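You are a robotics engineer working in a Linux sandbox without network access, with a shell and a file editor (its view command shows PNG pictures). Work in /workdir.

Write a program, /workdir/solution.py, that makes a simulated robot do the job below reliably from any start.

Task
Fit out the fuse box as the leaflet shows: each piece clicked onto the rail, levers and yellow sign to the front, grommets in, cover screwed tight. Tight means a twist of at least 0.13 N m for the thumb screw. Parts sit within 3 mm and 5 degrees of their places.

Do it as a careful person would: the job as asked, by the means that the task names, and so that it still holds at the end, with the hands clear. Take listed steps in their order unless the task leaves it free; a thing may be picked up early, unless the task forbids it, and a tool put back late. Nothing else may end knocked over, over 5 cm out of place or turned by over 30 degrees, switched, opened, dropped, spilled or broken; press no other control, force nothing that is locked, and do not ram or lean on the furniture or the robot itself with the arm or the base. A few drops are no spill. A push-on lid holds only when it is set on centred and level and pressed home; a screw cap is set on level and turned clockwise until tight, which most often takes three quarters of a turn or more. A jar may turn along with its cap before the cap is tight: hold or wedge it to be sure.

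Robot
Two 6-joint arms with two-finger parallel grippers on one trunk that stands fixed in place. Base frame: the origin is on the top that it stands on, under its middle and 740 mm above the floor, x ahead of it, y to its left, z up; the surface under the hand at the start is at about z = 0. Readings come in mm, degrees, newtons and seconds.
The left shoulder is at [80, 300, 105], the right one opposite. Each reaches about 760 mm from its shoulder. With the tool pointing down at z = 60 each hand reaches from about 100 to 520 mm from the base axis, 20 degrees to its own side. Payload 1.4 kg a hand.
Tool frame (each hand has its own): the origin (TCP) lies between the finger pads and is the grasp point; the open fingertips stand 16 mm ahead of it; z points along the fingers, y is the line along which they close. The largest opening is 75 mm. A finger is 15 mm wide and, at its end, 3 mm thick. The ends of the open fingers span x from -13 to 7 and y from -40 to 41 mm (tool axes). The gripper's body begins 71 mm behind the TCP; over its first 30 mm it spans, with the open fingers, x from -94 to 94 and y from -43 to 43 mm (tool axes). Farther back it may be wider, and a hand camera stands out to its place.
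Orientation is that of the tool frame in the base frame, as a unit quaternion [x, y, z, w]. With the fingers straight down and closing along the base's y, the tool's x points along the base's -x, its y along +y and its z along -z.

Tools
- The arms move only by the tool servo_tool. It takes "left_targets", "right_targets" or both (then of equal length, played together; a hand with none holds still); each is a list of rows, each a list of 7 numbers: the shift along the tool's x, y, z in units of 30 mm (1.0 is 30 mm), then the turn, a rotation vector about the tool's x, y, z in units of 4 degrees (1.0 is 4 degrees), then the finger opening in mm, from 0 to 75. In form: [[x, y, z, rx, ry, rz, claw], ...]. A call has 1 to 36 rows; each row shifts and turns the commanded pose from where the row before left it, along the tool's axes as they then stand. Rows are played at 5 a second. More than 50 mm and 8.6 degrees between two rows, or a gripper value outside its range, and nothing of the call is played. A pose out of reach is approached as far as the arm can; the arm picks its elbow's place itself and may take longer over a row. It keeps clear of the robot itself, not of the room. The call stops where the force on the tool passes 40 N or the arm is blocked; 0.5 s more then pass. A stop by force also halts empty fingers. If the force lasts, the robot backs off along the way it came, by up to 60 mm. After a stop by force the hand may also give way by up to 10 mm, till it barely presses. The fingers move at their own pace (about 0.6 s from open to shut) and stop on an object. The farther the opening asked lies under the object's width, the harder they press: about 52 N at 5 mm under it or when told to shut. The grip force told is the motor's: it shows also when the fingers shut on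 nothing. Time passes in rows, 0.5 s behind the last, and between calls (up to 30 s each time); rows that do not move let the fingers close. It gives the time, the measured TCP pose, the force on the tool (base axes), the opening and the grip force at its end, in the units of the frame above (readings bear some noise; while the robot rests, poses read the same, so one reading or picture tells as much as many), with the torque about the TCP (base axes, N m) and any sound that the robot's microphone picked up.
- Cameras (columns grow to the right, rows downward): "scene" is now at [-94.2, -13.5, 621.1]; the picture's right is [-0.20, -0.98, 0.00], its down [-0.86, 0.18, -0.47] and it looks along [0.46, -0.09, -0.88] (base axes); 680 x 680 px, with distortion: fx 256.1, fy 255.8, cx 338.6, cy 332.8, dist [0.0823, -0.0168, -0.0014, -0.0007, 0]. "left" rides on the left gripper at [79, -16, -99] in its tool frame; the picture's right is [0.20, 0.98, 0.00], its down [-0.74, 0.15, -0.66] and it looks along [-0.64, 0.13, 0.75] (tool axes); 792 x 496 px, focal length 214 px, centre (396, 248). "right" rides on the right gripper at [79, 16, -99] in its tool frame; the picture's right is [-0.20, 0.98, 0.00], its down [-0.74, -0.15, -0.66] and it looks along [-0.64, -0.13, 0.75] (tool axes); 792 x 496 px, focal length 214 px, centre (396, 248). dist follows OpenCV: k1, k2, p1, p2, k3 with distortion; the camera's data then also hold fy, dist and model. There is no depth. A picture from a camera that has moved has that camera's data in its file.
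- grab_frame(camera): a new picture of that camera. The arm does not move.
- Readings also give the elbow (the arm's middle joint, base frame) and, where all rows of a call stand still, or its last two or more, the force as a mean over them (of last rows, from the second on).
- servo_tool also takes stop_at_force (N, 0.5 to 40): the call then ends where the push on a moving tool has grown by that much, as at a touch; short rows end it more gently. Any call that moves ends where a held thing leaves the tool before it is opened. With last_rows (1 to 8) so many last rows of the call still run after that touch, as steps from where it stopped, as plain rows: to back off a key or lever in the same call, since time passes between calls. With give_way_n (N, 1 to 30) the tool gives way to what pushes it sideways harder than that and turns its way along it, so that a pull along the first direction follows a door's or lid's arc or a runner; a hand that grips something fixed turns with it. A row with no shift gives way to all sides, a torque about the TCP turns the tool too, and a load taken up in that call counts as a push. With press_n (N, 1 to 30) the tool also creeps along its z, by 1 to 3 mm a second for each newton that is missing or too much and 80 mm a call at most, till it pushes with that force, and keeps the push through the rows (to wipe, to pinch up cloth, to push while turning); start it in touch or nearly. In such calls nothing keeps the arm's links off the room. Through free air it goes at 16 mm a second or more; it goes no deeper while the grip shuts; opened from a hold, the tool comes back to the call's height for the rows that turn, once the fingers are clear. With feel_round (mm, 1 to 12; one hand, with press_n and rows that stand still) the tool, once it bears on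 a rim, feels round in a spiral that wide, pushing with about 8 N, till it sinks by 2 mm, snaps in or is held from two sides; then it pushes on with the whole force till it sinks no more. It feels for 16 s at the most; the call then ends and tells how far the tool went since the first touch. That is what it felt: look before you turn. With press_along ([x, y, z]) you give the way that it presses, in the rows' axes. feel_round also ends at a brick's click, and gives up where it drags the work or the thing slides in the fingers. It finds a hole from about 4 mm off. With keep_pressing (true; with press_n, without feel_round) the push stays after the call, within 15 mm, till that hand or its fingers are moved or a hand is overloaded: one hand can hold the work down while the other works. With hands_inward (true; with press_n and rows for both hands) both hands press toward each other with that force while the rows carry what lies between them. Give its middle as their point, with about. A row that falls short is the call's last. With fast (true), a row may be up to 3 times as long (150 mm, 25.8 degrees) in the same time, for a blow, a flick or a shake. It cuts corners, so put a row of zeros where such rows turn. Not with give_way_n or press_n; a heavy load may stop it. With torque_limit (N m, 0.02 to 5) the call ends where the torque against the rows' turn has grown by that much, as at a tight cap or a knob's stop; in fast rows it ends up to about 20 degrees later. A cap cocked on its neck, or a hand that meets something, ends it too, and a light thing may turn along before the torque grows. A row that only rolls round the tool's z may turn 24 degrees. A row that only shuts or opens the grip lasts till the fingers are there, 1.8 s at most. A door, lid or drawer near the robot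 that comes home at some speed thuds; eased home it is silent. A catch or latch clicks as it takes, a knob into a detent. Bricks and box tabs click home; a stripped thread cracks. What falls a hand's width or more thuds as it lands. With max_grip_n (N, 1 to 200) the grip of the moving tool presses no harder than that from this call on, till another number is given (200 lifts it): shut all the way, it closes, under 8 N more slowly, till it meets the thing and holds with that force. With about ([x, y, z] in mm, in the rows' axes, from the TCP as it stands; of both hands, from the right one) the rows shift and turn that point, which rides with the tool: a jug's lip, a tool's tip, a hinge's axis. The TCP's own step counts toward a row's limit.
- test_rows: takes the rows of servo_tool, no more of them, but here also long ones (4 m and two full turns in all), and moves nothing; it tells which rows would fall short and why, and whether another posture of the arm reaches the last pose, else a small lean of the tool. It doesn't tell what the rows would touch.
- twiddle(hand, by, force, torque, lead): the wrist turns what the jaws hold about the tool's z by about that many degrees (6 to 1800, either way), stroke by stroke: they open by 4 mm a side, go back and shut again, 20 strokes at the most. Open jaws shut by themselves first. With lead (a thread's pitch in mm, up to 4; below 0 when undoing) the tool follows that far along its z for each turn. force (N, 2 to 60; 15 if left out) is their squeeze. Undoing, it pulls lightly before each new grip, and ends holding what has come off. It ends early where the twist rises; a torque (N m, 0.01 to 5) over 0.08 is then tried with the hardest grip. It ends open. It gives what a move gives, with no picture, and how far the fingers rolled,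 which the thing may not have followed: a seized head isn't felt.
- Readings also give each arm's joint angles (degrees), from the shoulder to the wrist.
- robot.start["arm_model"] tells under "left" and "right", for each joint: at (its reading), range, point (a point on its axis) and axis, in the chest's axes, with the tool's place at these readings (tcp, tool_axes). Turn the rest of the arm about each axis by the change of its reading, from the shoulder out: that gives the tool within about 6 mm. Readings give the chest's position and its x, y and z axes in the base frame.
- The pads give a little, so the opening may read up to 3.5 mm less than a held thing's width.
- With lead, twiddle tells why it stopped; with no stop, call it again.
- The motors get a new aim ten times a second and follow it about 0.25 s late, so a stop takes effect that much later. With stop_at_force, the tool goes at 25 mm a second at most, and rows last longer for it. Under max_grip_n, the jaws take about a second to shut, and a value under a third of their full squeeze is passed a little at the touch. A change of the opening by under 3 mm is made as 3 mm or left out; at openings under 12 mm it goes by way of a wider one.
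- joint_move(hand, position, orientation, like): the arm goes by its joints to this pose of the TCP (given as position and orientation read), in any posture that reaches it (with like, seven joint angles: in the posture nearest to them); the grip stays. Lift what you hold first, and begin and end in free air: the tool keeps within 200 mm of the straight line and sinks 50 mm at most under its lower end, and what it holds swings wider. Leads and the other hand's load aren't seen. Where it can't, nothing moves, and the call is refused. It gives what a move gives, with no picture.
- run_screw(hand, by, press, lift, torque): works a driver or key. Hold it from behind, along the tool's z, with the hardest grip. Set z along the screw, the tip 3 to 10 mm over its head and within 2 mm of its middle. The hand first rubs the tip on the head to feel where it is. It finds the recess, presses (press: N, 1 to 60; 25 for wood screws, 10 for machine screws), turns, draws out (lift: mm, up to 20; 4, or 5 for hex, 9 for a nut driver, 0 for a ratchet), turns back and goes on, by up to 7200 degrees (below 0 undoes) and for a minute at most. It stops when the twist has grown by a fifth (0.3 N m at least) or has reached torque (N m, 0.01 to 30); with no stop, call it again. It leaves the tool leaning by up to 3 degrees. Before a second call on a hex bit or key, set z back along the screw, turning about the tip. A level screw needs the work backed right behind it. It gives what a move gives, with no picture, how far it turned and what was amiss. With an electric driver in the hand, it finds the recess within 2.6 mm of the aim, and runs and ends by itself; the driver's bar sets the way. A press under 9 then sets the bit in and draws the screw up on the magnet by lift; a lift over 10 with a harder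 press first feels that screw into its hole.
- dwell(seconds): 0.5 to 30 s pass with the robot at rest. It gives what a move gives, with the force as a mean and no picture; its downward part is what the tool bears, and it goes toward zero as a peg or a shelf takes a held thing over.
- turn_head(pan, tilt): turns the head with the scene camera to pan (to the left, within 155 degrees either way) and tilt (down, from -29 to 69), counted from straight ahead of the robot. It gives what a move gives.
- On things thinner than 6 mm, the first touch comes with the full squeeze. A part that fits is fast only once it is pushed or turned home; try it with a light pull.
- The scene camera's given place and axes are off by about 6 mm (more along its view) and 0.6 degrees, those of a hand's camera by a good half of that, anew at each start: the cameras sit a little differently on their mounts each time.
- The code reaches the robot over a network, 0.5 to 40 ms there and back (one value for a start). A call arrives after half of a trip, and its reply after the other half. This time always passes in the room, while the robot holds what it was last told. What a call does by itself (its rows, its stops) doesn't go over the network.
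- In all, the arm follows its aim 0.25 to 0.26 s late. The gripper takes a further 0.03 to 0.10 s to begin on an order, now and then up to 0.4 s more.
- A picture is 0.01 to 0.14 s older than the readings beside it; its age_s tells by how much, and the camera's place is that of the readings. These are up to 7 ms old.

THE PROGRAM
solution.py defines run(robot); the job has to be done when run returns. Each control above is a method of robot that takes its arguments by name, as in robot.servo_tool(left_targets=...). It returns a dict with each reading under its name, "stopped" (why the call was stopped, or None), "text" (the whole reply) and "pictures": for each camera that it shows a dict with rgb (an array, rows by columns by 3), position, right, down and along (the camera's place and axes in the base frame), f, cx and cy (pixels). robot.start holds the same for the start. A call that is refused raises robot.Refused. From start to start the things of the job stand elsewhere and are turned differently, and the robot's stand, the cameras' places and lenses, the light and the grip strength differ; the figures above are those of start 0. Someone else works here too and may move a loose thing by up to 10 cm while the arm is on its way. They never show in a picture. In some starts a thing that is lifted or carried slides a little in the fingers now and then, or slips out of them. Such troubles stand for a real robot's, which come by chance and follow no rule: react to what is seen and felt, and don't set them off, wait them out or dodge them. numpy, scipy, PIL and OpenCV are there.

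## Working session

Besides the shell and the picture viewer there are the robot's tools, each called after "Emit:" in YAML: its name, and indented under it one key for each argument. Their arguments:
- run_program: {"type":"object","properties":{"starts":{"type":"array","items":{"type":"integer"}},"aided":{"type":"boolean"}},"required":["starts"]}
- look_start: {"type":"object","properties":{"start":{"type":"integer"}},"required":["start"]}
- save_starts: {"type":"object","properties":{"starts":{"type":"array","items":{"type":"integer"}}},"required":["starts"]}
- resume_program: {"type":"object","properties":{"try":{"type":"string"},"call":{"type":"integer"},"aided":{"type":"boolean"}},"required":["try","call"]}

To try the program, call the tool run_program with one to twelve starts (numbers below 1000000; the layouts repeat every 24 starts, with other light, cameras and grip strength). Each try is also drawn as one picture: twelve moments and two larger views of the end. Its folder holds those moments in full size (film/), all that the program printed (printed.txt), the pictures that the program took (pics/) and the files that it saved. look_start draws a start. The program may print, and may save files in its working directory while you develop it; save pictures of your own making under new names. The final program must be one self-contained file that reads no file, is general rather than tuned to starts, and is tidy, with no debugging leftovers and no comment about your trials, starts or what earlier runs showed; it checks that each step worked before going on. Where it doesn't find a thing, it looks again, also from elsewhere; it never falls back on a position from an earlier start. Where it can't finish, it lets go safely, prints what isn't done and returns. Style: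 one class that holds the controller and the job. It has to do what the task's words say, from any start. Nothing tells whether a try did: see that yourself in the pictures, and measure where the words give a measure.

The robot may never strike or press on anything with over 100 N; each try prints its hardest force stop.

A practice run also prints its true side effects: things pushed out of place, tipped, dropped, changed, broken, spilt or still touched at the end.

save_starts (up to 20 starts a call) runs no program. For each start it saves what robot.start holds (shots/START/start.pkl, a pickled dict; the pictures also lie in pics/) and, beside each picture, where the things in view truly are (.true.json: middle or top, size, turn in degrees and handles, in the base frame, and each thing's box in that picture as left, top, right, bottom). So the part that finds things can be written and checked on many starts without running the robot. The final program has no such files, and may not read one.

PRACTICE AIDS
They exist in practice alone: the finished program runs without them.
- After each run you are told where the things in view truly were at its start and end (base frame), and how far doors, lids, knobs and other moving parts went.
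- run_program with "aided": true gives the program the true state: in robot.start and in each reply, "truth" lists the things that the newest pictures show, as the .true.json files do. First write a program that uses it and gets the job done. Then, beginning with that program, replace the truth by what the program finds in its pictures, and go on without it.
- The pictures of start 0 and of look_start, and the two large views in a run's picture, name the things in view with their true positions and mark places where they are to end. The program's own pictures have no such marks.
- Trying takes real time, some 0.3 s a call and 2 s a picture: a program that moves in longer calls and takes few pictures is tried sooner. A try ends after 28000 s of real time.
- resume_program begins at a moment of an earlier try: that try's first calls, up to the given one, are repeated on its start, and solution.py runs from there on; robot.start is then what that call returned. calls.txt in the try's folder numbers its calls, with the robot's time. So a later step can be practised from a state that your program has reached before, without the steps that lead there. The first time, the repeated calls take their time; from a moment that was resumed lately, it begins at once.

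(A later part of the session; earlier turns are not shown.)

```bash
cd /workdir && cat src/4_class.py
```

```text
# ---------------------------------------------------------------- the job

CELL, CHART_CORNER, CHART_SIZE = 2.0, np.array([-500.0, -1100.0]), (750, 1100)
MARGINS = np.array([0, 2, 4, 6, 10, 16])
TALLEST, LYING = 82, 36         # heights of the loose things
SIGHT = 430.0                   # how far a hand's camera tells things apart
BACK = np.array([40, 32, 24])   # how far a hand stands back from a grasp, as reach allows
ORDER = ('red isolator', 'yellow trip switch', 'orange cooker trip', 'purple ring trip', 'blue heater trip',
         'black shed trip', 'green lighting trip', 'green lighting trip', 'blanking piece')
FOLDED = (-25, 88, 85, 0, 0)    # the joints of an arm at rest, from the shoulder on
ZENITH = np.array([300.0, 0.0, 4500.0])
ENOUGH = {SCREW: .52}           # support that it takes to accept a fit, where it is less than usual
TWIST = .2                      # N m read at the wrist, its friction included, that count as tight
STOCK = (GROMMET, GROMMET, *ORDER, COVER, SCREW, SCREW, HOLDER)


def plain_to_see(eye, points):
    distance = norm(points - eye, axis=1)
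    return (distance < SIGHT) & (eye[2] - points[:, 2] > .4 * distance)


def cells(points):
    return np.clip((points[..., :2] - CHART_CORNER) / CELL + .5, 0, np.array(CHART_SIZE) - 1).astype(int)


def resting(thing):
    return thing.pose if thing.askew else levelled(thing.kind, thing.pose)


def tipped_over(before, pose):
    """A grommet's top and bottom look alike. One that has tipped over lies with its top away from where it stood."""
    middle = model(GROMMET).shape.middle
    top = before[:3, Z] + unit(carry(pose, middle) - carry(before, middle)) * (.5, .5, 0)
    return pose if pose[:3, Z] @ top >= 0 else pose @ about(middle, turn(Y, 180))


def symmetries(kind, pose):
    """The poses in which a thing looks the same as in this one."""
    if kind == SCREW and abs(pose[Z, Z]) > .7:
        return pose @ turn(Z, np.arange(0, 360, 15))
    return pose @ np.array(MIRROR[:2 if kind in (GROMMET, 'blanking piece') else 1])


class FuseBoxFitter:
    """Drives the arms, keeps track of the things on the bench and does the job.

    A step that does not work out raises RuntimeError; the job then frees the hand,
    looks again and tries anew.
    """

    def __init__(self, robot):
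        self.robot, self.reading = robot, robot.start
        self.troubles = (RuntimeError, ValueError, robot.Refused)
        self.random = np.random.default_rng(0)
        self.arms = {}
        for hand in SIDE:
            mount = inv(self.read_pose(hand)) @ camera_pose(robot.start['pictures'][hand])
            self.arms[hand] = Record(aim=None, exact=False, opening=75, zero=np.zeros(6), stand=np.eye(4), flange=np.eye(4),
                                     given_mount=mount, mount=mount, errors=np.zeros(17), sightings=[])
        self.hand = self.fitter = 'left'
        self.things, self.count, self.box = [], 0, None
        self.held = self.grip = self.span = None
        self.bench, self.walls, self.surveying = None, [], True
        self.heights = self.bulky = None
        self.mishaps, self.snaps, self.pops = [], 0, 0

    # ------------------------------------------------------------ readings and moves

    @property
    def arm(self):
        return self.arms[self.hand]

    @property
    def width(self):
        return self.reading[self.hand + '_width']

    def read_pose(self, hand):
        pose = shift(*self.reading[hand + '_position'])
        pose[:3, :3] = Rotation.from_quat(self.reading[hand + '_orientation']).as_matrix()
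        return pose

    def motors_at(self, read_pose):
        return inverse(self.hand, read_pose)[0]

    def motors(self):
        return self.motors_at(self.read_pose(self.hand))

    def links(self, q):
        return [self.arm.stand @ frame for frame in links(self.hand, q)]

    def forward(self, q):
        return self.arm.stand @ forward(self.hand, q) @ self.arm.flange

    def inverse(self, pose):
        return inverse(self.hand, inv(self.arm.stand) @ pose @ inv(self.arm.flange))

    def true_joints(self, motors):
        return motors + self.arm.zero + sag(self.hand, motors)

    def motors_for(self, q):
        return np.clip(q - self.arm.zero - sag(self.hand, q - self.arm.zero), LOWEST + .5, HIGHEST - .5)

    def joints(self):
        return self.true_joints(self.motors())

    def tool(self):
        return self.forward(self.joints())

    def aimed(self):
        """The joint angles last commanded."""
        return self.true_joints(self.motors() if self.arm.aim is None else self.arm.aim)

    def take_aim(self):
        """Makes the commanded pose known, as it drifts over many rows, by a joint move to where the arm is. For free air."""
        pose = self.read_pose(self.hand)
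        self.arm.aim = self.motors_at(pose)
        with contextlib.suppress(self.robot.Refused):
            self.reading = self.robot.joint_move(hand=self.hand, position=pose[:3, 3].tolist(),
                                                 orientation=Rotation.from_matrix(pose[:3, :3]).as_quat().tolist())
            self.arm.exact = True

    def play(self, path, **options):
        """One servo call through these joint angles, one row each. Tells why it stopped, if it did."""
        arm, motors = self.arm, self.motors_for(np.asarray(path))
        poses = forward(self.hand, np.vstack([arm.aim, motors]))
        steps = to_vector(inv(poses[:-1]) @ poses[1:]) / (30, 30, 30, 4, 4, 4)
        rows = [[*step, arm.opening] for step in steps.tolist()]
        self.reading = self.robot.servo_tool(**{self.hand + '_targets': rows}, **options)
        arm.aim = motors[-1]
        sounds = self.reading['text'].partition('heard:')[2].partition('\n')[0]
        self.snaps, self.pops = self.snaps + sounds.count('snap'), self.pops + sounds.count('pop')
        if self.reading['stopped']:
            arm.aim, arm.exact = self.motors(), False
        thing = self.held
        if thing and (abs(self.width - self.span) > 4 or 'left the tool' in (self.reading['stopped'] or '')):
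            thing.pose, self.held = self.tool() @ self.grip, None
            raise RuntimeError('the %s slipped out' % thing.kind)
        return self.reading['stopped']

    def glide(self, corners, pace=1.0):
        if self.follow(corners, pace):
            raise RuntimeError('a move ended early: ' + self.reading['stopped'])

    def follow(self, corners, pace=1.0, **options):
        """Follows straight lines in joint space from the present aim, gently at ends and bends. Tells why it stopped."""
        corners = np.array([self.aimed(), *corners])
        legs = [leg(a, b) for a, b in zip(corners, corners[1:])]
        path = np.vstack(legs)
        poses = forward(self.hand, self.motors_for(path))
        way, angle = apart(poses[:-1], poses[1:])
        rows = np.maximum(way / 42, angle / 8) / pace + 1e-9
        bends = norm(np.diff(unit(np.diff(corners, axis=0)), axis=0), axis=1) ** 2 / 2
        rows[np.cumsum([len(part) for part in legs])[:-1] - 1] += pace * bends
        time = np.r_[0, np.cumsum(rows)]
        calls = int(time[-1] // 30) + 1
        for start in np.arange(calls) * time[-1] / calls:
            length = time[-1] / calls
            count = int(np.ceil(length + min(3.0, 2 * np.sqrt(length))))
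            speed = np.minimum(1, np.minimum(np.arange(count) + .7, count - np.arange(count) - .5) / 2.6)
            moments = start + length * np.cumsum(speed) / speed.sum()
            stopped = self.play(np.stack([np.interp(moments, time, angles) for angles in path.T], 1), **options)
            if stopped:
                return stopped

    def line(self, start, goal):
        """Joint angles along the straight way between two tool poses."""
        share = np.linspace(0, 1, int(max(apart(start, goal)) / 4) + 2)[1:, None]
        path, room = self.inverse(start @ from_vector(share * to_vector(inv(start) @ goal)))
        if room.min() < 0:
            raise RuntimeError('a pose is out of reach')
        return path

    def move(self, goal, pace=.4):
        self.glide(self.line(self.forward(self.aimed()), goal), pace)

    def creep(self, goal):
        """A short move from where the tool really is, with an allowance for each joint's friction."""
        q, aim = self.joints(), self.aimed()
        step = self.inverse(goal)[0] - q
        way = np.sign(step)
        new = np.where(abs(step) > .1, q + step + way * np.clip(way * (aim - q), .05, .8), aim)
        if self.play(np.linspace(aim, new, int(apart(self.tool(), goal)[0] / 5) + 2)[1:]):
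            raise RuntimeError('a move ended early: ' + self.reading['stopped'])

    def settle(self, goal, tolerance=1.0, point=(0, 0, 0), tries=5):
        """Creeps until a point that rides with the tool is at its goal."""
        for _ in range(tries):
            tool = self.tool()
            miss, angle = carry(goal, point) - carry(tool, point), apart(tool, goal)[1]
            if angle < .7 and norm(miss) < tolerance:
                return
            if angle > 7 or norm(miss) > 14:
                raise RuntimeError('the hand is held up')
            self.creep(shift(*miss) @ tool if angle < .7 else goal)

    def pushing(self, tool, point, force):
        """The joint angles to aim at for the soft arm to push with a force at a point, with the tool in this pose."""
        q = self.inverse(tool)[0]
        return q + joint_torques(self.links(q), point, force) * (1 / STIFFNESS + SAG)

    def set_fingers(self, opening, force=200):
        self.arm.opening = opening
        self.play([self.aimed()] * 3, max_grip_n=force)

    def relax(self):
        """Aims at where the hand is, so that it no longer pushes."""
        self.glide([self.joints()], .5)

    # ------------------------------------------------------------ keeping clear

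    def add(self, kind, pose, shape=None):
        thing = Record(kind=kind, pose=pose, shape=shape or model(kind).shape, seated=False, askew=False,
                       facing=0.0, edges=0)
        self.things.append(thing)
        self.count += 1
        return thing

    def others(self, *skip):
        return [thing for thing in self.things if not any(thing is other for other in skip)]

    def robot_parts(self):
        """The mast, the arms' feet and the idle arm."""
        parts = [np.vstack([disc(0, 0, 40, (0, 700)), disc(-170, 0, 40, (0, 700))]), disc(0, 0, 55, (0, 100))]
        for hand, (x, y, _) in BASE.items():
            parts += [disc(x, y, 50, (0, 135)), grid((x - 38, x + 38), (y - 102, y + 102), (0, 12))]
            if hand != self.hand:
                places = [frame[:3, 3] for frame in links(hand, inverse(hand, self.read_pose(hand))[0])]
                parts += [np.vstack([disc(x, y, 70, (0, z + 60)) for x, y, z in pair])
                          for pair in zip(places[1:], places[2:])]
        return parts

    def chart(self, *skip, floor=-100):
        """Draws the heights of all that stands on the bench, widened by each of the margins."""
        parts = self.robot_parts() + self.walls + [carry(thing.pose, part) for thing in self.others(self.held, *skip)
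                                                   for part in thing.shape.parts]
        height = np.full(CHART_SIZE, -100, 'i2')
        for part in sorted(parts, key=lambda part: part[:, 2].max()):
            corners = ((part[:, :2] - CHART_CORNER) / CELL).round().astype('i4')
            cv2.fillConvexPoly(height, cv2.convexHull(corners[:, ::-1].copy()), round(part[:, 2].max()))
        if self.surveying:
            height, floor = cv2.dilate(height, np.ones((17, 17), 'u1')), TALLEST
        height = np.maximum(height, floor)
        self.heights = np.stack([cv2.dilate(height, cv2.getStructuringElement(
            cv2.MORPH_ELLIPSE, (2 * round(margin / CELL) + 1,) * 2)) for margin in MARGINS], -1)
        self.bulky = cv2.dilate(height, np.ones((41, 41), 'u1'))

    def gaps(self, points):
        """Distances from points to what is charted, up to the widest margin."""
        cell = cells(points)
        above = points[..., 2:].astype('f4') - self.heights[cell[..., 0], cell[..., 1]]
        return np.minimum(np.maximum(above, np.r_[-99, MARGINS[:-1]].astype('f4')).min(-1), MARGINS[-1])

    def clearance(self, path, opening, load=None):
        """The least room round the arm, its hand and a load, at each of these joint angles."""
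        skin = gripper(self.hand, opening).skin
        give = np.where(skin[:, 2] > -14, 2.5, 0)
        if load is not None:
            skin, give = np.vstack([skin, load]), np.r_[give, np.zeros(len(load))]
        rooms = []
        for part in np.array_split(path, len(path) // 400 + 1):
            frames = self.links(part)
            points = carry(frames[-1] @ self.arm.flange, skin)
            elbow, bend, wrist = (frames[k][:, :3, 3] for k in (2, 3, 4))
            limbs = np.concatenate([np.linspace(elbow, bend, 6, axis=1), wrist[:, None]], 1)
            cell = cells(limbs)
            palm = carry(frames[5], np.array([[0, 0, -86.0]]))
            local = carry(inv(frames[1]), np.concatenate([palm, points[:, ::5]], 1))
            upper_arm = norm(local - np.clip(local, 0, (0, 0, 264)), axis=2)
            upper_arm = np.minimum(upper_arm[:, 0] - 136, upper_arm.min(1) - 45)
            rooms.append(np.min([(self.gaps(points) + give).min(1), (points[..., 2] + 2 * give).min(1),
                                 upper_arm, carry(inv(frames[0]), wrist[:, None])[:, 0, X] - 70,
                                 (limbs[..., 2] - 45 - np.maximum(self.bulky[cell[..., 0], cell[..., 1]], 0)).min(1)], 0))
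        return np.concatenate(rooms)

    def room(self, path):
        """Clearance with the hand as it is."""
        load = carry(self.grip, model(self.held.kind).skin) if self.held else None
        return self.clearance(np.atleast_2d(path), round(max(self.width, self.arm.opening)), load)

    def column(self, pose, height):
        """Joint angles that lift the tool from a pose, leaning it outward only where it has to."""
        outward = unit((pose[:3, 3] - BASE[self.hand]) * (1, 1, 0))
        leans, pulls = grid(np.arange(0, 45, 1.5), (0, 8, 16, 30)).T
        path = [self.inverse(pose)[0]]
        for rise in np.linspace(0, height, int(height / 10) + 2)[1:]:
            motion = from_vector(np.c_[-pulls[:, None] * outward + (0, 0, rise),
                                       leans[:, None] * np.cross(outward, (0, 0, 1))])
            q, room = self.inverse(about(pose[:3, 3], motion) @ pose)
            path.append(q[np.argmin(leans + pulls / 3 + 30 * np.maximum(3 - room, 0))])
        return np.array(path[1:])

    def route(self, start, goal):
        """Corners of a free way in joint space: the shortest one through a cloud of free postures.

        Where most ways prove blocked, the search goes on in a smaller cloud that holds the folded postures.
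        """
        need = min(12, *self.room([start, goal])) - .6
        share, size = self.random.uniform((-.3, 0), (1.3, 1), (600, 2)).T[..., None]
< truncated lines 299-823 >
....forward(postures[np.argmax(self.room(postures))]))

    def take_stock(self):
        """Finds the bench, the box and the loose things, and calibrates the arm that is to fit them."""
        views = self.look_round()
        for self.hand in SIDE:
            self.take_aim()
            self.glide([np.r_[self.aimed()[0], FOLDED]])
        views += self.look_round()
        self.find_bench(views)
        if not self.find_box(views):
            for self.hand in SIDE:
                self.glide([(-35 * SIDE[self.hand], *FOLDED)])
            views = self.look_round((-75, -25, 25, 75))
            self.find_bench(views)
            if not self.find_box(views):
                raise RuntimeError('the box and its leaflet are not to be seen')
        self.find_walls(views)
        points = self.bench_points(30, 10)
        weights = np.ones(len(points))
        for view in views:
            weights[in_sight(view, points, self.around(view), 15)] = 0
        for view in views:
            weights[within(points, self.stray_points(view, 15), 25)] = 2
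        self.fitter, self.hand = sorted(SIDE, key=lambda hand: norm(BASE[hand] - self.box.pose[:3, 3]))
        self.park()
        self.prepare(self.fitter)
        self.survey(points, weights * (norm(points - BASE[self.hand], axis=1) < 800))

    # ------------------------------------------------------------ planning

    def grasp_costs(self, poses, grasps, play=20):
        """For a thing in each of these poses, the cost of each grasp; infinite where it won't do."""
        tools = poses[:, None] @ np.array([grasp.pose for grasp in grasps])
        (q, slack), (back, back_slack) = (self.inverse(tools @ shift(z=-way)) for way in (0, BACK[-1]))
        slack = np.minimum(slack, back_slack + 1)
        good = (slack > 3.5) & (tools[..., 2, 2] < -.3)
        room = np.full(good.shape, float(MARGINS[-1]))
        openings = np.array([round(grasp.width) + play for grasp in grasps])
        for opening, share in itertools.product(set(openings), (0, .8, 1.6)):
            some = good & (openings == opening)
            room[some] = np.minimum(room[some], self.clearance((q + share * (back - q))[some], opening) + 2 * (share > 0))
            good &= room > 3.9
        cost = 10 / np.maximum(slack, 1) + 8 / np.maximum(room - 2, 1) + [grasp.cost for grasp in grasps]
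        for mishap in self.mishaps:
            cost += 8 * (norm((tools - mishap)[..., :3, 3], axis=-1) < 50) * (norm((tools - mishap)[..., :3, :3], axis=(2, 3)) < .5)
        return np.where(good, cost, np.inf)

    def free_places(self, thing, count):
        """Resting poses for a thing on free spots of the bench."""
        shape = model(thing.kind)
        rests = np.array([rest for rest in shape.rests if thing.kind != SCREW or rest[2, 2] < .7])
        angle, radius = self.random.uniform((-2.2, 170), (2.2, 440), (8 * count, 2)).T
        x, y, _ = BASE[self.hand]
        poses = (shift(x + radius * np.cos(angle), y + radius * np.sin(angle))
                 @ turn(Z, self.random.uniform(0, 360, len(angle))) @ rests[np.arange(len(angle)) % len(rests)])
        points = carry(poses, shape.skin)
        return poses[self.on_bench(points, 60).all(1) & (self.gaps(points).min(1) >= 10)][:count]

    def plan(self, thing, seat):
        """The next grasp on the cheapest way to a thing's seat, or to one of many places, and where it takes the thing."""
        grasps, starts = model(thing.kind).grasps, symmetries(thing.kind, resting(thing))
        self.chart(thing, *[other for other in self.things if other.seated and thing.kind in CAPS])
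        if seat.ndim == 2:
            ends = symmetries(thing.kind, seat)
            last = self.grasp_costs(ends, grasps, 12) + [0 if grasp.seats else np.inf for grasp in grasps]
        else:
            ends, last = seat, self.grasp_costs(seat, grasps)
        self.chart(thing)
        wide, tight = self.grasp_costs(starts, grasps), self.grasp_costs(starts, grasps, 9) + 5
        first = np.minimum(wide, tight)
        to_go, targets = last.min(0), ends[last.argmin(0)]
        onward = np.zeros(len(grasps), bool)
        if (first.min(0) + to_go).min() > 12:
            places = self.free_places(thing, 600)
            costs = self.grasp_costs(places, grasps)
            way = norm(places[:, :2, 3] - thing.pose[:2, 3], axis=1) / 250
            for _ in range(3):
                via = costs + (8 + way + (costs + to_go).min(1))[:, None]
                better = via.min(0) < to_go
                to_go[better], targets[better] = via.min(0)[better], places[via.argmin(0)[better]]
                onward |= better
        start, k = np.unravel_index((first + to_go).argmin(), first.shape)
        return Record(cost=first[start, k] + to_go[k], grasp=grasps[k], start=starts[start],
                      target=targets[k], final=not onward[k],
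                      opening=round(grasps[k].width) + (20 if wide[start, k] < tight[start, k] else 9))

    def plan_snatch(self, thing):
        """For a grommet that no square grasp reaches, a slanted one. It turns to fit the fingers as they shut."""
        self.chart(thing)
        start, middle, size = resting(thing), thing.shape.middle, np.ptp(thing.shape.corners, axis=0)
        heading, lean, roll, depth, rise = self.random.uniform((-40, 0, 0, 8, 0), (40, 60, 360, 14, 7), (400000, 5)).T
        tools = shift(z=rise) @ self.leaning(carry(start, middle), heading, lean, roll) @ shift(z=-depth)
        tools, grasps = inv(start) @ tools[self.inverse(tools)[1] > 3.5], []
        for tool in tools[abs(tools[:, :3, Y]).max(1) > .7][:10000]:
            axis = abs(tool[:3, Y]).argmax()
            slant = Rotation.align_vectors(np.eye(3)[axis] * np.sign(tool[axis, Y]), tool[:3, Y])[0].as_rotvec(degrees=True)
            held = about(middle, from_vector([0, 0, 0, *slant])) @ tool
            grasps.append(Record(pose=tool, held=held @ shift(y=carry(inv(held), middle)[Y]), width=size[axis],
                                 cost=norm(slant) / 2))
        if not grasps:
            return Record(cost=np.inf)
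        costs = self.grasp_costs(start[None], grasps, 26)[0]
        grasp = grasps[costs.argmin()]
        return Record(cost=costs.min(), grasp=grasp, start=start, target=None, final=False, opening=round(grasp.width) + 26)

    def leaning(self, point, heading, lean, roll):
        """Tool poses at a point, leaning from straight down towards headings that count from straight out."""
        x, y, _ = point - BASE[self.hand]
        return shift(*point) @ turn(Z, np.degrees(np.arctan2(y, x)) + heading) @ turn(Y, 180 - lean) @ turn(Z, roll)

    def plan_drag(self, thing):
        """A free stretch of bench that leads a thing to where it can be grasped, and a tool pose with the tip on its top."""
        self.chart(thing)
        pose = resting(thing)
        skin, middle = carry(pose, model(thing.kind).skin), carry(pose, thing.shape.middle)
        ways = np.vstack([carry(turn(Z, np.arange(0, 360, 15)), (length, 0, 0)) for length in (35, 60, 90, 130)])
        gaps = self.gaps(skin + np.linspace(0, ways, 10)[:, :, None]).min(2)
        ways = ways[(gaps[1:] >= np.minimum(gaps[0], 6)).all(0) & self.on_bench(middle + ways, 80)]
        reach = norm(middle + ways - BASE[self.hand], axis=1)
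        costs = self.grasp_costs(shift(*ways.T) @ pose, model(thing.kind).grasps).min(1, initial=30)
        top = skin[skin[:, 2] > skin[:, 2].max() - 1.5].mean(0)
        tools = self.leaning(top, *grid((-40, -20, 0, 20, 40), np.arange(0, 63, 4), np.arange(0, 360, 15)).T) @ shift(*-TIP)
        astride = (abs(tools[:, :3, Y] @ pose[:3, Z]) < .2) & (abs(tools[:, Z, Y]) < .12)
        tools = tools[astride | (thing.kind != SCREW)]
        for way in ways[np.argsort(costs + abs(reach - 380) / 25 + norm(ways, axis=1) / 30)][:12]:
            q, slack = self.inverse(shift(*(np.linspace(0, way, 4) + (0, 0, 1)).T)[:, None] @ tools)
            good = slack.min(0) > 3
            room = self.clearance(q[:, good].reshape(-1, 6), 9).reshape(4, -1).min(0)
            merit = np.minimum(slack.min(0)[good], 12) + room - 10 * abs(tools[good, Z, Y]) - 5 * tools[good, Z, Z]
            if (room > 3.9).any():
                return way, tools[good][np.argmax(np.where(room > 3.9, merit, -99))]
        return None, None

    # ------------------------------------------------------------ handling

    def pass_on(self, thing):
        """Has the other arm set a thing down where this one can take it."""
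        def shift_over(thing, places):
            self.set_down(self.box.pose @ self.fetch(thing, places))

        places = self.free_places(thing, 1500)
        places = places[self.grasp_costs(places, model(thing.kind).grasps).min(1) < 6]
        with self.other_hand():
            self.do_step(shift_over, thing.kind, inv(self.box.pose) @ places)

    def drag(self, thing):
        """Draws a thing that can't be grasped where it lies to a better place, with the fingertips on its top."""
        way, tool = self.plan_drag(thing)
        if way is None:
            if self.hand == self.fitter:
                self.pass_on(thing)
            raise RuntimeError('the %s was out of reach' % thing.kind)
        self.arm.opening = 50
        self.travel(self.forward(self.column(tool, 25)[-1]))
        start = thing.pose
        if not self.refresh(self.look(), thing):
            raise RuntimeError('the %s is not where it was' % thing.kind)
        tool = shift(*(thing.pose - start)[:2, 3]) @ tool
        self.set_fingers(9)
        self.move(shift(z=4) @ tool)
        self.settle(shift(z=4) @ tool, 2, TIP, tries=2)
        path = [self.pushing(pose, carry(pose, TIP), pull * unit(way) + (0, 0, -3))
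                for pose, pull in zip(shift(*np.linspace(0, way, 8).T) @ tool, (0, 1, 2, 2, 2, 2, 2, 1))]
        self.glide(path[:1], .2); self.trace('on top', None)
        self.glide(path[1:], .15); self.trace('dragged', None)
        self.glide(self.column(self.tool(), 35), .3)
        self.set_fingers(50)
        view, pose, thing.askew = self.look(), levelled(thing.kind, thing.pose), False
        middle = carry(pose, thing.shape.middle)
        found = search(view, thing.shape, pose, [(middle + way / 2)[:2]], np.arange(-45, 46, 15), 25 + norm(way) / 2,
                       self.around(view, thing))
        thing.pose = found.pose if found.support > .4 else shift(*way) @ pose
        if not self.refresh(view, thing):
            thing.pose = pose
            raise RuntimeError('the %s is not where it was drawn to' % thing.kind)

    def lookout(self, thing, tool):
        """Joint angles for a view of a thing, if other things hide it from the hand in this pose."""
        eye, points = (tool @ self.arm.mount)[:3, 3], carry(thing.pose, thing.shape.corners)
        bodies = [(other.shape, other.pose) for other in self.others(thing) if other.kind != UNKNOWN]
        if (cast(bodies, eye, unit(points - eye)).depth < norm(points - eye, axis=1) - 10).mean() > .5:
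            return self.best_vantage(points, np.ones(len(points)), [])

    def pick(self, thing, seat):
        """Goes to a thing, looks at it from close by, takes it and lifts it. Returns the plan that it follows."""
        for _ in range(6):
            step = self.plan(thing, seat)
            if not np.isfinite(step.cost) and thing.kind == GROMMET:
                step = self.plan_snatch(thing)
            if not np.isfinite(step.cost):
                self.drag(thing)
                continue
            self.arm.opening = step.opening
            thing.pose = step.start
            back = shift(z=-BACK[np.argmax(self.inverse(step.start @ step.grasp.pose @ shift(z=-BACK))[1] > 2.4)])
            detour = self.lookout(thing, step.start @ step.grasp.pose @ back)
            self.travel(step.start @ step.grasp.pose @ back if detour is None else self.forward(detour))
            view = self.look()
            if not self.refresh(view, thing):
                raise RuntimeError('the %s is not where it was' % thing.kind)
            way, angle = apart(thing.pose, step.start)
            goal = thing.pose @ step.grasp.pose
            if way < 8 and angle < 12 and self.inverse(goal)[1] > 1 and not self.disturbed(view, thing.pose[:3, 3], thing):
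                break
        else:
            raise RuntimeError('no grasp for the ' + thing.kind)
        if detour is not None:
            self.travel(goal @ back)
        self.move(goal @ shift(z=-6))
        self.settle(goal @ shift(z=-6), 1.5, tries=2)
        self.move(goal)
        self.settle(goal, 1.0, tries=2)
        tool = self.tool()
        self.set_fingers(0, 25 if thing.kind == SCREW else 200)
        if not step.grasp.width - 5 < self.width < step.grasp.width + 2:
            raise RuntimeError('the grasp of the %s missed' % thing.kind)
        self.held, self.grip, self.span = thing, self.squared(inv(tool) @ thing.pose, step.grasp), self.width
        thing.askew = False
        self.glide(self.column(self.tool(), 25), .3)
        return step

    @staticmethod
    def squared(grip, grasp):
        """A grip after the fingers have centred the thing and squared it up."""
        change = to_vector(grip @ grasp.pose)
        return from_vector(change * (1, 0, 1, 0, 1, 0)) @ inv(grasp.held)

    def let_go(self, room=20):
        """Opens the fingers and draws the hand back."""
        thing = self.held
        thing.pose, self.held = self.tool() @ self.grip, None
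        self.set_fingers(min(75, round(self.width + room)))
        start = self.forward(self.aimed())
        path, slack = self.inverse(start @ shift(z=-np.arange(5, 41, 5)))
        self.glide(path[slack > 0], .35)

    def set_down(self, pose):
        """Sets the held thing on the bench in a resting pose."""
        thing = self.held
        self.travel(self.forward(self.column(pose @ inv(self.grip), LYING)[-1]), .8)
        view = self.look()
        self.measure_grip(view)
        if self.disturbed(view, pose[:3, 3], thing):
            raise RuntimeError('something has been moved')
        goal = pose @ inv(self.grip)
        self.move(shift(z=5) @ goal)
        self.settle(shift(z=5) @ goal, 2, tries=2)
        self.move(shift(z=-9) @ self.forward(self.aimed()), .25)
        self.relax()
        self.let_go()
        if not self.refresh(self.look(), thing):
            raise RuntimeError('the %s did not stay as it was set down' % thing.kind)

    def fetch(self, thing, seat):
        """Gets a thing into the hand with a grasp that can seat it. Returns the seat's pose for that grasp."""
        for _ in range(6):
            step = self.pick(thing, self.box.pose @ seat)
            if step.final:
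                return inv(self.box.pose) @ step.target
            if step.target is None:
                self.put_away()
            else:
                self.set_down(step.target)
        raise RuntimeError('no way to bring the %s to its place' % thing.kind)
```

```bash
cd /workdir && sed -n 296,570p src/4_class.py
```

```text
        """
        need = min(12, *self.room([start, goal])) - .6
        share, size = self.random.uniform((-.3, 0), (1.3, 1), (600, 2)).T[..., None]
        cloud = start + np.clip(share, 0, 1) * (goal - start) + size * self.random.normal(
            (0, -20, 0, -5, 0, 0), (22, 20, 28, 25, 25, 35), (len(size), 6))
        folded = [(end[0] + swing, *FOLDED) for end in (start, goal) for swing in (-20, -10, 0, 10, 20)]
        cloud = np.clip(np.vstack([folded, cloud]), LOWEST + 4, HIGHEST - 4)
        for nod in (0, 2):
            cloud = cloud[self.room(cloud + (0, nod, 0, 0, 0, 0)) >= MARGINS[-1]] if len(cloud) else cloud
        nodes = np.vstack([start, goal, cloud[:160]])
        lengths = norm(nodes[:, None] - nodes, axis=2) + 10
        free = set()
        for attempt in itertools.count():
            if attempt == 300:
                lengths = lengths[:50, :50]
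            onward, chain = dijkstra(lengths, indices=1, return_predecessors=True)[1], [0]
            if onward[0] < 0:
                raise RuntimeError('no free way for the arm')
            while chain[-1] != 1:
                chain.append(onward[chain[-1]])
            for a, b in set(zip(chain, chain[1:])) - free:
                if all(self.room(leg(nodes[a], nodes[b])[::every]).min() >= need for every in (7, 1)):
                    free.add((a, b))
                else:
                    lengths[a, b] = lengths[b, a] = 0
            if free.issuperset(zip(chain, chain[1:])):
                return nodes[chain[1:]]

    def way_up(self, pose, room=11):
        """The part of the column over a pose that it takes to get into the clear."""
        path = np.vstack([self.inverse(pose)[0], self.column(pose, 130)])
        rooms = self.room(path)
        return path[:np.argmax(rooms >= min(room, rooms.max())) + 1]

    def travel(self, goal, pace=1.0):
        """Takes the hand to a pose by a free way, coming down on it where the room is tight."""
        self.chart(floor=LYING)
        if not self.arm.exact:
            self.glide(self.way_up(self.tool()), .5)
            self.take_aim()
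        up, down = self.way_up(self.forward(self.aimed())), self.way_up(goal)[::-1]
        self.glide([*up, *self.route(up[-1], down[0])], pace)
        self.take_aim()
        if len(down) > 1 or apart(self.tool(), goal)[0] > 3:
            self.glide(down, .4)
        if apart(self.tool(), goal)[0] > 14:
            self.arm.exact = False
            raise RuntimeError('the hand did not arrive')

    # ------------------------------------------------------------ looking

    def look(self):
        """A view from the working hand."""
        arm = self.arm
        picture = self.robot.grab_frame(camera=self.hand)['pictures'][self.hand]
        motors = self.motors_at(camera_pose(picture) @ inv(arm.given_mount))
        tool = self.forward(self.true_joints(motors))
        view = make_view(picture, tool @ arm.mount)
        view.motors, view.tool = motors, tool
        view.own = [(gripper(self.hand, round(self.width)), tool)] + self.robot_bodies(self.hand)
        if self.held:
            self.held.pose = tool @ self.grip
        return view

    def robot_bodies(self, looking=None):
        """The robot's own shapes with their poses, without the hand that looks."""
        fixed, *limbs, hand_shape = robot_shapes()
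        bodies = [(shape, np.eye(4)) for shape in fixed]
        for hand, arm in self.arms.items():
            frames = [arm.stand @ frame for frame in links(hand, inverse(hand, self.read_pose(hand))[0] + arm.zero)]
            bodies += list(zip(limbs, frames)) + [(hand_shape, frames[-1])] * (hand != looking)
        return bodies

    def look_round(self, pans=(-55, 0, 55)):
        """Views from the head, to both sides and ahead."""
        views = []
        for pan in pans:
            self.reading = self.robot.turn_head(pan=pan, tilt=55)
            picture = self.robot.grab_frame(camera='scene')['pictures']['scene']
            views.append(make_view(picture, camera_pose(picture)))
            views[-1].own = self.robot_bodies()
        return views

    @staticmethod
    def level_colours(views):
        """Points at the bench's height, and how their colours in each view differ from the bench's round the mast."""
        xs, ys = (np.arange(low, low + CELL * size, 8) for low, size in zip(CHART_CORNER, CHART_SIZE))
        points = grid(xs, ys, (0,))
        colours = np.full((len(views), len(points), 3), np.nan)
        for view, row in zip(views, colours):
            seen = in_sight(view, points, view.own, 5)
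            row[seen] = colours_at(view, points[seen])
            row -= np.nanmedian(row[norm(points - (60, 0, 0), axis=1) < 170], 0)
        return points, colours.mean(2), np.ptp(colours, axis=2)

    def find_bench(self, views):
        """Finds the bench as a rectangle of one colour round the mast."""
        points, light, tint = self.level_colours(views)
        plain = ((light > -.7) & (light < .45) & (tint < .09)).any(0)
        votes = np.where(plain, 1, np.where(np.isnan(light).all(0), -.02, -.5))
        self.bench = max((rectangle(points, votes, angle) for angle in range(90)), key=lambda found: found.votes)

    def find_walls(self, views):
        """Moves the bench's sides to the clearest edges beyond what stands on it, and finds the walls there."""
        points, _, tint = self.level_colours(views)
        standing = np.vstack([*BASE.values()] + [carry(thing.pose, grid((-230, 230), (0,), (0,))) for thing in self.things])
        for k in range(4):
            side, reach = self.bench.pose @ turn(Z, 90 * k), self.bench.reach
            least = max(60, round(carry(inv(side), standing)[:, X].max()))
            fars, along = np.arange(least, max(least, reach[k]) + 21, 5), np.linspace(-reach[k - 1], reach[(k + 1) % 4], 60)
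            steps = [self.step_across(views, carry(side, grid((far - 12, far + 12), along, (0,)))) for far in fars]
            reach[k] = fars[np.argmax(steps)] if max(steps) > .17 else max(least, reach[k])
            out, sideways, _ = carry(inv(side), points).T
            beyond = tint[:, (abs(out - reach[k] - 95) < 65) & (sideways > along[0]) & (sideways < along[-1])]
            if (beyond < .25).sum() > max(40, 3 * (beyond > .25).sum()):
                self.walls.append(carry(side, grid(reach[k] + (10, 400), along[[0, -1]] + (-300, 300), (0, 999))))

    @staticmethod
    def step_across(views, points):
        """The usual difference in colour between the first and the second half of some points."""
        steps = [np.zeros(10)]
        for view in views:
            seen = in_sight(view, points, view.own).reshape(2, -1).all(0)
            inner, outer = (colours_at(view, row[seen]) for row in points.reshape(2, -1, 3))
            steps.append(norm(outer - inner, axis=1))
        return np.minimum(np.concatenate(steps), .3).mean()

    def on_bench(self, points, inset=0.0):
        local = carry(inv(self.bench.pose), points)[..., :2]
        return (np.concatenate([local, -local], -1) < self.bench.reach - inset).all(-1)

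    def bench_points(self, step, height=0.0):
        xs, ys = (np.arange(step / 2 - self.bench.reach[k + 2], self.bench.reach[k], step) for k in (X, Y))
        return carry(self.bench.pose, grid(xs, ys, (height,)))

    def find_large(self, views, kind, places, yaws):
        """Searches the head's views for the box or the leaflet, round each of some places.

        The last fit goes by the low edges alone, which a slight error in the camera's tilt shifts the least.
        """
        shape, fits = model(kind).shape, []
        low = shape.points[:, Z] < TALLEST
        foot = Record(**{**vars(shape), 'points': shape.points[low], 'along': shape.along[low]})
        for place in places:
            around = place + grid(*[np.arange(-160, 161, 40)] * 2, (40,))
            view = max(views, key=lambda view: in_sight(view, around, view.own).sum()
                       - norm(project(view, place) - view.centre) / 100)
            others = self.around(view)
            x, y, *_, yaw = to_vector(search(view, shape, np.eye(4), [place[:2]], yaws, 120, others).pose)
            found = search(view, shape, np.eye(4), (x, y) + grid(BOTH, BOTH) * 60, yaw + np.array([-3, 0, 3]), 70, others)
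            fits += [track(view, foot, pose, others, (10, 10, 4, .6, .6, 3)) for pose in found.pose @ shift(y=(-40, 0, 40))]
        return max(fits, key=lambda result: result.count * result.support)

    def find_box(self, views):
        """Finds the box where its brown plate and brass rail show, and the leaflet behind it. Tells whether it did."""
        points, warm = self.bench_points(10, 20), 0
        for view in views:
            seen, tint = in_sight(view, points, view.own), np.full(len(points), np.nan)
            tint[seen] = colours_at(view, points[seen]) @ (1, 0, -1)
            warm = warm | (tint > np.nanmedian(np.r_[tint, 0]) + .3)
        points = points[(warm > 0) & self.on_bench(points, 60) & within(points, np.array([*BASE.values()]), 520)]
        self.things, places = [], []
        while len(points) and len(places) < 3:
            near = densest(points, 110)
            places.append(points[near].mean(0) * (1, 1, 0))
            points = np.delete(points, near, 0)
        box = self.find_large(views, BOX, places, np.arange(0, 180, 6)) if places else None
        if box is None or box.support < .35:
            return False
        pose = levelled(BOX, box.pose)
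        self.box = self.add(BOX, pose @ MIRROR[int(pose[:3, Y] @ pose[:3, 3] < 0)])
        leaflet = self.find_large(views, LEAFLET, carry(self.box.pose, grid((-150, 50), (250,), (0,))),
                                  to_vector(self.box.pose)[5] + np.arange(-16, 17, 4))
        self.add(LEAFLET, levelled(LEAFLET, leaflet.pose))
        return leaflet.support > .3

    def around(self, view, *skip):
        return view.own + [(thing.shape, thing.pose) for thing in self.others(*skip) if thing.kind != UNKNOWN]

    def find_fingers(self):
        """Finds how the hand's camera really sits, from where it sees the fingers."""
        arm, views = self.arm, []
        for opening in (30, 75):
            self.set_fingers(opening)
            view = self.look()
            view.pose = shift(z=1000) @ arm.given_mount
            views.append((view, solid(finger_parts(self.hand, self.width), 2),
                          solid(palm_parts(self.hand, self.width), 50)))
        home, steps = shift(z=1000), np.arange(-10, 10.1, 1.25)
        offsets, merit = grid(steps, steps, steps), 0
        for view, fingers, palm in views:
            edges = outline(view, fingers, home, [(palm, home)], 2)
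            pixels = project(view, carry(home, edges.points) + offsets[:, None])
            across = sum(sample(slope.mean(2), pixels) * normal for slope, normal in zip(slopes(view, 1.5), edges.normals.T))
            merit = merit + np.clip(across * np.sign(edges.contrast.sum(1)), 0, .5).sum(1)
        start = home @ shift(*offsets[merit.argmax()])
        fits = [fit(view, fingers, home, [(palm, start)], (8, 8, 8, .2, .2, .2), start=start, reaches=(3, 2, 2))
                for view, fingers, palm in views]
        offset = np.linalg.solve(sum(found.information for found in fits),
                                 sum(found.information @ to_vector(inv(home) @ found.pose) for found in fits))
        arm.mount = inv(from_vector(offset)) @ arm.given_mount

    def calibrate(self):
        """Fits the joints' zeros, the arm's stand and its flange to all sightings of the box."""
        arm = self.arm
        motors, seen, pivots, weights = (np.array(column) for column in zip(*arm.sightings))
        sagging = motors + sag(self.hand, motors)
        spread = np.r_[[3, 1.2, 1.2, 2, 2, 2], [15, 15, 1.5, .6, 1.2], [1, 1, 1, .3, .4, .3]]

        def unpack(errors):
            return errors[:6], about(BASE[self.hand], from_vector([*errors[6:11], 0])), from_vector(errors[11:])

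        def misses(step):
            zero, stand, flange = unpack(arm.errors + step)
            camera = stand @ forward(self.hand, sagging + zero) @ flange @ arm.mount
            miss = to_vector(inv(camera @ seen) @ self.box.pose @ pivots)
            return np.r_[(weights @ miss[..., None]).ravel(), (arm.errors + step) / spread]

        arm.errors = arm.errors + least_squares(misses, np.zeros(len(spread)), loss='soft_l1', f_scale=1.5,
                                                x_scale=spread, max_nfev=25).x
        arm.zero, arm.stand, arm.flange = unpack(arm.errors)

    def sight_box(self, view, spread=(1.5, 1.5, 1.5, .4, .4, .4)):
        """Where the box is in a view. A good sighting is kept for calibration."""
        found = track(view, self.box.shape, self.box.pose, self.around(view, self.box), spread, self.box.pose)
        if found.support > .4 and found.count > 80:
            data = found.information - np.diag(np.array(spread) ** -2.0) + 1e-6 * np.eye(6)
            doubt = 4 * inv(data) + np.diag([.35, .35, .35, .1, .1, .1]) ** 2
            self.arm.sightings.append((view.motors, inv(view.pose) @ found.pose @ found.pivot, found.pivot,
                                       np.linalg.cholesky(inv(doubt)).T))
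        return found

    def vantages(self, points, distance, count=6000):
        """Joint angles from which the hand's camera might see points; with how well it sees each."""
        middle = points.mean(0) - BASE[self.hand]
        q = self.random.uniform((-55, -45, 35, 0, -55, -110), (55, 70, 150, 84, 55, 110), (count, 6))
        q[:, 0] = np.clip(q[:, 0] + np.degrees(np.arctan2(middle[1], middle[0])), LOWEST[0] + 5, HIGHEST[0] - 5)
        cameras = self.forward(q) @ self.arm.mount
        local = carry(inv(cameras), points)
        u, v = np.moveaxis(local[..., :2] / np.maximum(local[..., 2:], 1), -1, 0)
        free = (abs(u) < 1.4) & (v > -.95) & (v < np.interp(abs(u), (0, .6, 1.2), (-.22, -.2, .5)))
        steep = unit(cameras[:, None, :3, 3] - points)[..., 2]
        merit = free * np.clip(steep / .7, 0, 1) * np.minimum(distance / np.maximum(norm(local, axis=2), 1), 1)
        self.chart()
        best = np.argsort(-merit.sum(1))[:1200]
        best = best[self.room(q[best]) >= MARGINS[-1]]
        best = best[self.room(q[best] + (0, 3, 0, 0, 0, 0)) >= MARGINS[-1]]
        return q[best], merit[best]

    def prepare(self, hand):
        """Puts a hand to work; the first time, calibrates it on the box."""
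        self.hand = hand
        if self.arm.sightings:
            return
        corners = carry(self.box.pose, grid((-150, 0, 150), (-75, 75), (RIM,)))
        q, merit = self.vantages(corners, 300, 20000)
        q = q[merit.sum(1) >= min(.8 * merit.sum(1).max(), np.sort(merit.sum(1))[::-1][:150].min())]
        chosen = [q[0]]
        for _ in range(8):
            chosen.append(q[np.argmax(np.min([norm((q - other) * (1, 1, 1, 1.5, 1.5, .5), axis=1) for other in chosen], 0))])
        while chosen:
            goal = chosen.pop(np.argmin([abs(other - self.joints()).max() for other in chosen]))
            self.travel(self.forward(goal))
            if self.arm.mount is self.arm.given_mount:
                self.find_fingers()
            before = len(self.arm.sightings)
            self.sight_box(self.look(), (12, 12, 8, 3, 3, 3) if before < 3 else (5, 5, 4, 1.5, 1.5, 1.5))
            if len(self.arm.sightings) > before:
                self.calibrate()
        if len(self.arm.sightings) < 3:
            raise RuntimeError('the hand camera does not find the box')

    def refresh(self, view, thing):
        """Measures a thing on the bench anew. Tells whether it is still there."""
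        shape, pose = thing.shape, resting(thing)
```

```bash
cd /workdir && sed -n 570,826p src/4_class.py
```

```text
        shape, pose = thing.shape, resting(thing)
        spread = FREELY if thing.askew and thing.kind != SCREW else ON_BENCH
        for holder in self.loose(HOLDER) if thing.kind == SCREW and pose[Z, Z] > .7 else ():
            ways = apart(holder.pose @ STANDS, pose)[0]
            if ways.min() < 10 and self.refresh(view, holder):
                pose[:3, 3], spread = (holder.pose @ STANDS)[ways.argmin(), :3, 3], IN_HOLDER
        others = self.around(view, thing)
        fits = [track(view, shape, pose, others, spread)]
        if thing.kind == SCREW and pose[Z, Z] < .7:
            fits.append(search(view, shape, pose, [carry(pose, shape.middle)[:2]], np.arange(0, 360, 15), 15, others))
        fits = [found for found in fits if found.support > ENOUGH.get(thing.kind, .62) - .15]
        if fits:
            thing.pose = max(fits, key=lambda found: found.support + max(likeness(view, shape, found.pose, others), .3)).pose
            self.check_facing(view, thing)
        return bool(fits)

    def sight_leaflet(self, view):
        """Measures the leaflet anew if a view shows more of it than any before."""
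        leaflet, = self.loose(LEAFLET)
        found = track(view, leaflet.shape, leaflet.pose, self.around(view, leaflet), (15, 15, 2, .6, .6, 2))
        if found.support > .5 and found.count > max(leaflet.edges, 25):
            leaflet.pose, leaflet.edges = levelled(LEAFLET, found.pose), found.count

    def check_facing(self, view, thing):
        """Weighs which way round a lever or the cover's sign is."""
        if thing.kind == COVER or (thing.kind in CAPS and thing.kind != 'blanking piece'):
            other = thing.pose @ MIRROR[1]
            thing.facing += difference(view, thing.shape, thing.pose, other, self.around(view, thing))
            if thing.facing < 0:
                thing.pose, thing.facing = other, -thing.facing

    def measure_grip(self, view):
        """Finds how the held thing sits in the fingers."""
        thing = self.held
        pivoted = view.tool @ about((-1, 0, 7), turn(Y, (0, -12, 12, -24, 24))) @ self.grip
        fits = [track(view, thing.shape, pose, self.around(view, thing), IN_HAND, view.tool @ turn(X, 90)) for pose in pivoted]
        found = max(fits, key=lambda result: result.count ** .25 * result.support * (1.3 if result is fits[0] else 1))
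        if found.support > .4:
            thing.pose, self.grip = found.pose, inv(view.tool) @ found.pose
        return found

    # ------------------------------------------------------------ finding the things

    def loose(self, *kinds):
        return [thing for thing in self.others(self.held) if thing.kind in (kinds or STOCK) and not thing.seated]

    def missing(self):
        """The kinds of which not all are accounted for."""
        known = [thing.kind for thing in self.things]
        return {kind for kind in STOCK if known.count(kind) < STOCK.count(kind)}

    def stray_points(self, view, margin):
        """Where on the bench a view shows edges that belong to nothing known."""
        points = on_level(view, strays(view, self.around(view), margin), 10)
        return points[self.on_bench(points, 25 + .045 * norm(points, axis=1, keepdims=True))]

    def surplus(self, thing):
        return [other.kind for other in self.things].count(thing.kind) > STOCK.count(thing.kind)

    def identify(self, view, points):
        """Tries the shapes of the job on what shows these stray edges. Returns the kind and pose that fit best."""
        others, known = self.around(view), [thing.kind for thing in self.things]
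        guesses = [(kind, model(kind).shape, *lie) for kind in (WIDE[0], ORDER[3], GROMMET, SCREW)
                   + (COVER,) * (COVER not in known) for lie in model(kind).lies]
        if HOLDER not in known:
            guesses += [(HOLDER, loaded_holder(screws), np.eye(4), 360 if screws == 1 else 180) for screws in range(3)]
        trials, sight = [], unit(points - view.pose[:3, 3])
        for kind, shape, rest, turns in guesses:
            yaws = np.arange(0, turns, min(15, 800 / shape.radius))
            found = search(view, shape, rest, [points.mean(0)[:2]], yaws, max(25, .9 * shape.radius), others)
            shown = in_sight(view, carry(found.pose, shape.corners), others).mean()
            if found.support < .4 or shown < .65 and kind in (GROMMET, SCREW):
                continue
            if kind in CAPS:
                kind = cap_kind(view, kind, found.pose, others)
                if kind is None:
                    continue
                shape = model(kind).shape
                found = max((fit(view, shape, found.pose @ way, others, ON_BENCH) for way in MIRROR),
                            key=lambda result: result.count * result.support)
            found.kind, found.alike = kind, likeness(view, shape, found.pose, others)
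            found.share = (cast([(shape, found.pose)], view.pose[:3, 3], sight, 4).body == 0).mean()
            trials.append(found)
        self.trials = trials
        good = [trial for trial in trials if trial.count > 25 and trial.share > .3 and trial.support > ENOUGH.get(trial.kind, .62)
                and trial.alike > {HOLDER: .3, SCREW: .4}.get(trial.kind, .45) and self.on_bench(trial.pose[:3, 3])]
        return max(good, key=lambda trial: trial.count * trial.support ** 2, default=None)

    def well_seen(self, view, kind, pose, *skip):
        skin = carry(pose, model(kind).skin)
        skin = skin[skin[:, 2] > .6 * skin[:, 2].max()]
        return plain_to_see(view.pose[:3, 3], skin).all() and in_sight(view, skin, self.around(view, *skip)).mean() > .85

    def find_standing_screws(self, view):
        shape = model(SCREW).shape
        for pose in (holder.pose @ stand for holder in self.loose(HOLDER) for stand in STANDS):
            taken = any(apart(screw.pose, pose)[0] < 8 for screw in self.loose(SCREW))
            if not taken and self.well_seen(view, SCREW, pose):
                found = track(view, shape, pose, self.around(view), (2, 2, 1, .6, .6, .1))
                self.trials = [Record(kind='stand', support=found.support, count=found.count, alike=likeness(view, shape, found.pose, self.around(view)), share=0)]; self.trace('stand', None)
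                if found.support > .45 and found.count > 15:
                    self.add(SCREW, found.pose)

    def scan(self, view, place=None, *skip):
        """Checks the known things in a view, or near a place in it, and adds new ones.

        Returns the points that it can make nothing of.
        """
        def near(points, radius):
            return place is None or norm((points - place)[..., :2], axis=-1) < radius

        for thing in self.loose():
            if (near(thing.pose[:3, 3], 130 + thing.shape.radius) and not any(thing is other for other in skip)
                    and self.well_seen(view, thing.kind, thing.pose, thing)
                    and (place is None or thing.kind != HOLDER)
                    and (place is None and self.surplus(thing) or not self.refresh(view, thing))):
                self.things = self.others(thing)
        puzzles = np.zeros((0, 3))
        for _ in range(16):
            if place is None:
                self.find_standing_screws(view)
            points = self.stray_points(view, 5)
            points = points[plain_to_see(view.pose[:3, 3], points) & ~within(points, puzzles, 3) & near(points, 100)]
            points = points[densest(points, 35)]
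            if len(points) < (12 if place is None else 40):
                break
            found = self.identify(view, points)
            if found:
                self.check_facing(view, self.add(found.kind, found.pose))
            else:
                puzzles = np.vstack([puzzles, points])
        return np.vstack([puzzles] + [carry(thing.pose, thing.shape.middle) for thing in self.loose() if self.surplus(thing)])

    def disturbed(self, view, place, thing):
        """Tells whether, besides a thing, something has turned up near a place."""
        count = self.count
        self.scan(view, place, thing)
        return self.count > count

    def survey(self, points, weights, wanted=STOCK):
        """Looks at points of the bench until they have been seen well, or the wanted kinds of things are all found.

        What stays a puzzle from several sides is charted as an unknown obstacle.
        """
        self.things = [thing for thing in self.things
                       if thing.kind != UNKNOWN or not within(thing.shape.middle[None], points[weights > 0], 40)[0]]
        self.surveying, eyes, failures = True, [], np.zeros(len(points))
        while len(eyes) < 24 and self.missing() & set(wanted):
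            bodies = [(thing.shape, thing.pose) for thing in self.things] + [(shape, np.eye(4)) for shape in robot_shapes()[0]]
            weights[(cast(bodies, ZENITH, unit(points - ZENITH), 12).body >= 0) & (weights < 2.5)] = 0
            goal = self.best_vantage(points, weights, eyes)
            if goal is None:
                break
            eyes.append((self.forward(goal) @ self.arm.mount)[:3, 3])
            try:
                self.travel(self.forward(goal))
            except RuntimeError:
                continue
            view = self.look()
            self.sight_leaflet(view)
            puzzling = within(points, self.scan(view), 24)
            seen = plain_to_see(eyes[-1], points) & in_sight(view, points, self.around(view, *self.loose()), 5)
            failures = np.where(seen, (failures + 1) * puzzling, failures)
            weights[:] = np.where(puzzling, (7 - 2 * failures) * (failures < 3), weights * np.where(seen, 0, .97))
        self.things = self.others(*self.loose(UNKNOWN) * (not self.missing()))
        for point in points[failures >= 3] if self.missing() else ():
            self.add(UNKNOWN, np.eye(4), solid([(disc(*point[:2], 16, (0, LYING), 8), DARK)], 99))
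        self.surveying = False

    def best_vantage(self, points, weights, eyes):
        """Joint angles for a view, from a new side, of the place with most weight. Gives up what can't be seen."""
        while True:
            open_points = np.nonzero(weights)[0]
            focus = open_points[densest(points[open_points], 190, weights[open_points])]
            if weights[focus].sum() < 2.5:
                return None
            targets = points[self.random.choice(focus, 50, p=weights[focus] / weights[focus].sum())]
            q, merit = self.vantages(targets, 230)
            order, values = np.argsort(-merit.sum(1))[:80], []
            for k in order:
                eye = (self.forward(q[k]) @ self.arm.mount)[:3, 3]
                bodies = [(thing.shape, thing.pose) for thing in self.loose(BOX, LEAFLET)]
                bodies += zip(robot_shapes()[1:3], self.links(q[k]))
                free = cast(bodies, eye, unit(targets - eye), 6).depth > norm(targets - eye, axis=1)
                free &= plain_to_see(eye, targets)
                values.append(merit[k] @ free * min([1] + [norm(eye - other) / 100 for other in eyes]))
            if values and max(values) > 5:
                return q[order[np.argmax(values)]]
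            weights[focus] = 0

    def hiding_places(self):
        """Groups of points where a thing may lie that is not flat on the bench: by a puzzle, on the cover, in the box."""
        groups, puzzles = [], np.array([thing.shape.middle * (1, 1, 0) for thing in self.loose(UNKNOWN)])
        while len(puzzles):
            near = densest(puzzles, 70)
            groups.append(puzzles[near].mean(0, keepdims=True))
            puzzles = puzzles[~near]
        floors = [thing.pose @ shift(z=PLATE) for thing in self.things if thing.kind == COVER]
        if not any(thing.kind == COVER and thing.seated for thing in self.things):
            floors.append(self.box.pose @ shift(z=FLOOR))
        return groups + [carry(floor, grid((-110, -37, 37, 110), (-38, 38), (0,))) for floor in floors]

    def agreement(self, views, kind, pose):
        """How well the second best of some views bears out a thing in a pose."""
        shape, merits = model(kind).shape, [0, 0]
        for view in views:
            others = self.around(view)
            if in_sight(view, carry(pose, shape.corners), others).mean() > .4:
                found = track(view, shape, pose, others, (3, 3, 2, 2, 2, 2))
                merits.append(found.support * likeness(view, shape, found.pose, others, True))
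        self.trace('agreement %s %s' % (carry(pose, shape.middle).round(), np.round(merits[2:], 2).tolist()), None)
        return sorted(merits)[-2]

    def hunt(self, kind):
        """Looks from several sides for a thing that lies on or leans against another."""
        for places in self.hiding_places():
            views = []
            for _ in range(3 * (kind in self.missing())):
                goal = self.best_vantage(places + (0, 0, 10), np.full(len(places), 3.0), [view.pose[:3, 3] for view in views])
                if goal is not None:
                    self.travel(self.forward(goal))
                    views.append(self.look())
            poses = [search_askew(view, kind, place, 45, self.around(view)).pose for view in views[:2] for place in places]
            self.chart(*self.loose(UNKNOWN))
            poses = [pose for pose in poses if self.gaps(carry(pose, model(kind).shape.middle)) > 3]
            merits = [self.agreement(views, kind, pose) for pose in poses]
            if max(merits, default=0) > .4:
                thing = self.add(kind, poses[np.argmax(merits)])
                thing.askew = True
                self.things = self.others(*[other for other in self.loose(UNKNOWN)
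                                            if norm(other.shape.middle - thing.pose[:3, 3]) < 90])

    def search_for(self, kind):
        if kind in self.missing():
            points = self.bench_points(30, 10)
            self.survey(points, 1.0 * (norm(points - BASE[self.hand], axis=1) < 800), [kind])
            self.hunt(kind)

    @contextlib.contextmanager
    def other_hand(self):
        """Lets the other arm work for a while, with this one folded."""
        self.park()
        try:
            self.prepare(next(hand for hand in SIDE if hand != self.fitter))
            yield
        finally:
            self.stand_clear()
            self.hand = self.fitter

    def park(self):
        """Folds the arm, turned as far to its own side as there is room."""
        self.chart()
        postures = np.array([(swing * SIDE[self.hand], *FOLDED) for swing in range(60, -61, -20)])
        self.travel(self.forward(postures[np.argmax(self.room(postures))]))

    def take_stock(self):
        """Finds the bench, the box and the loose things, and calibrates the arm that is to fit them."""
```

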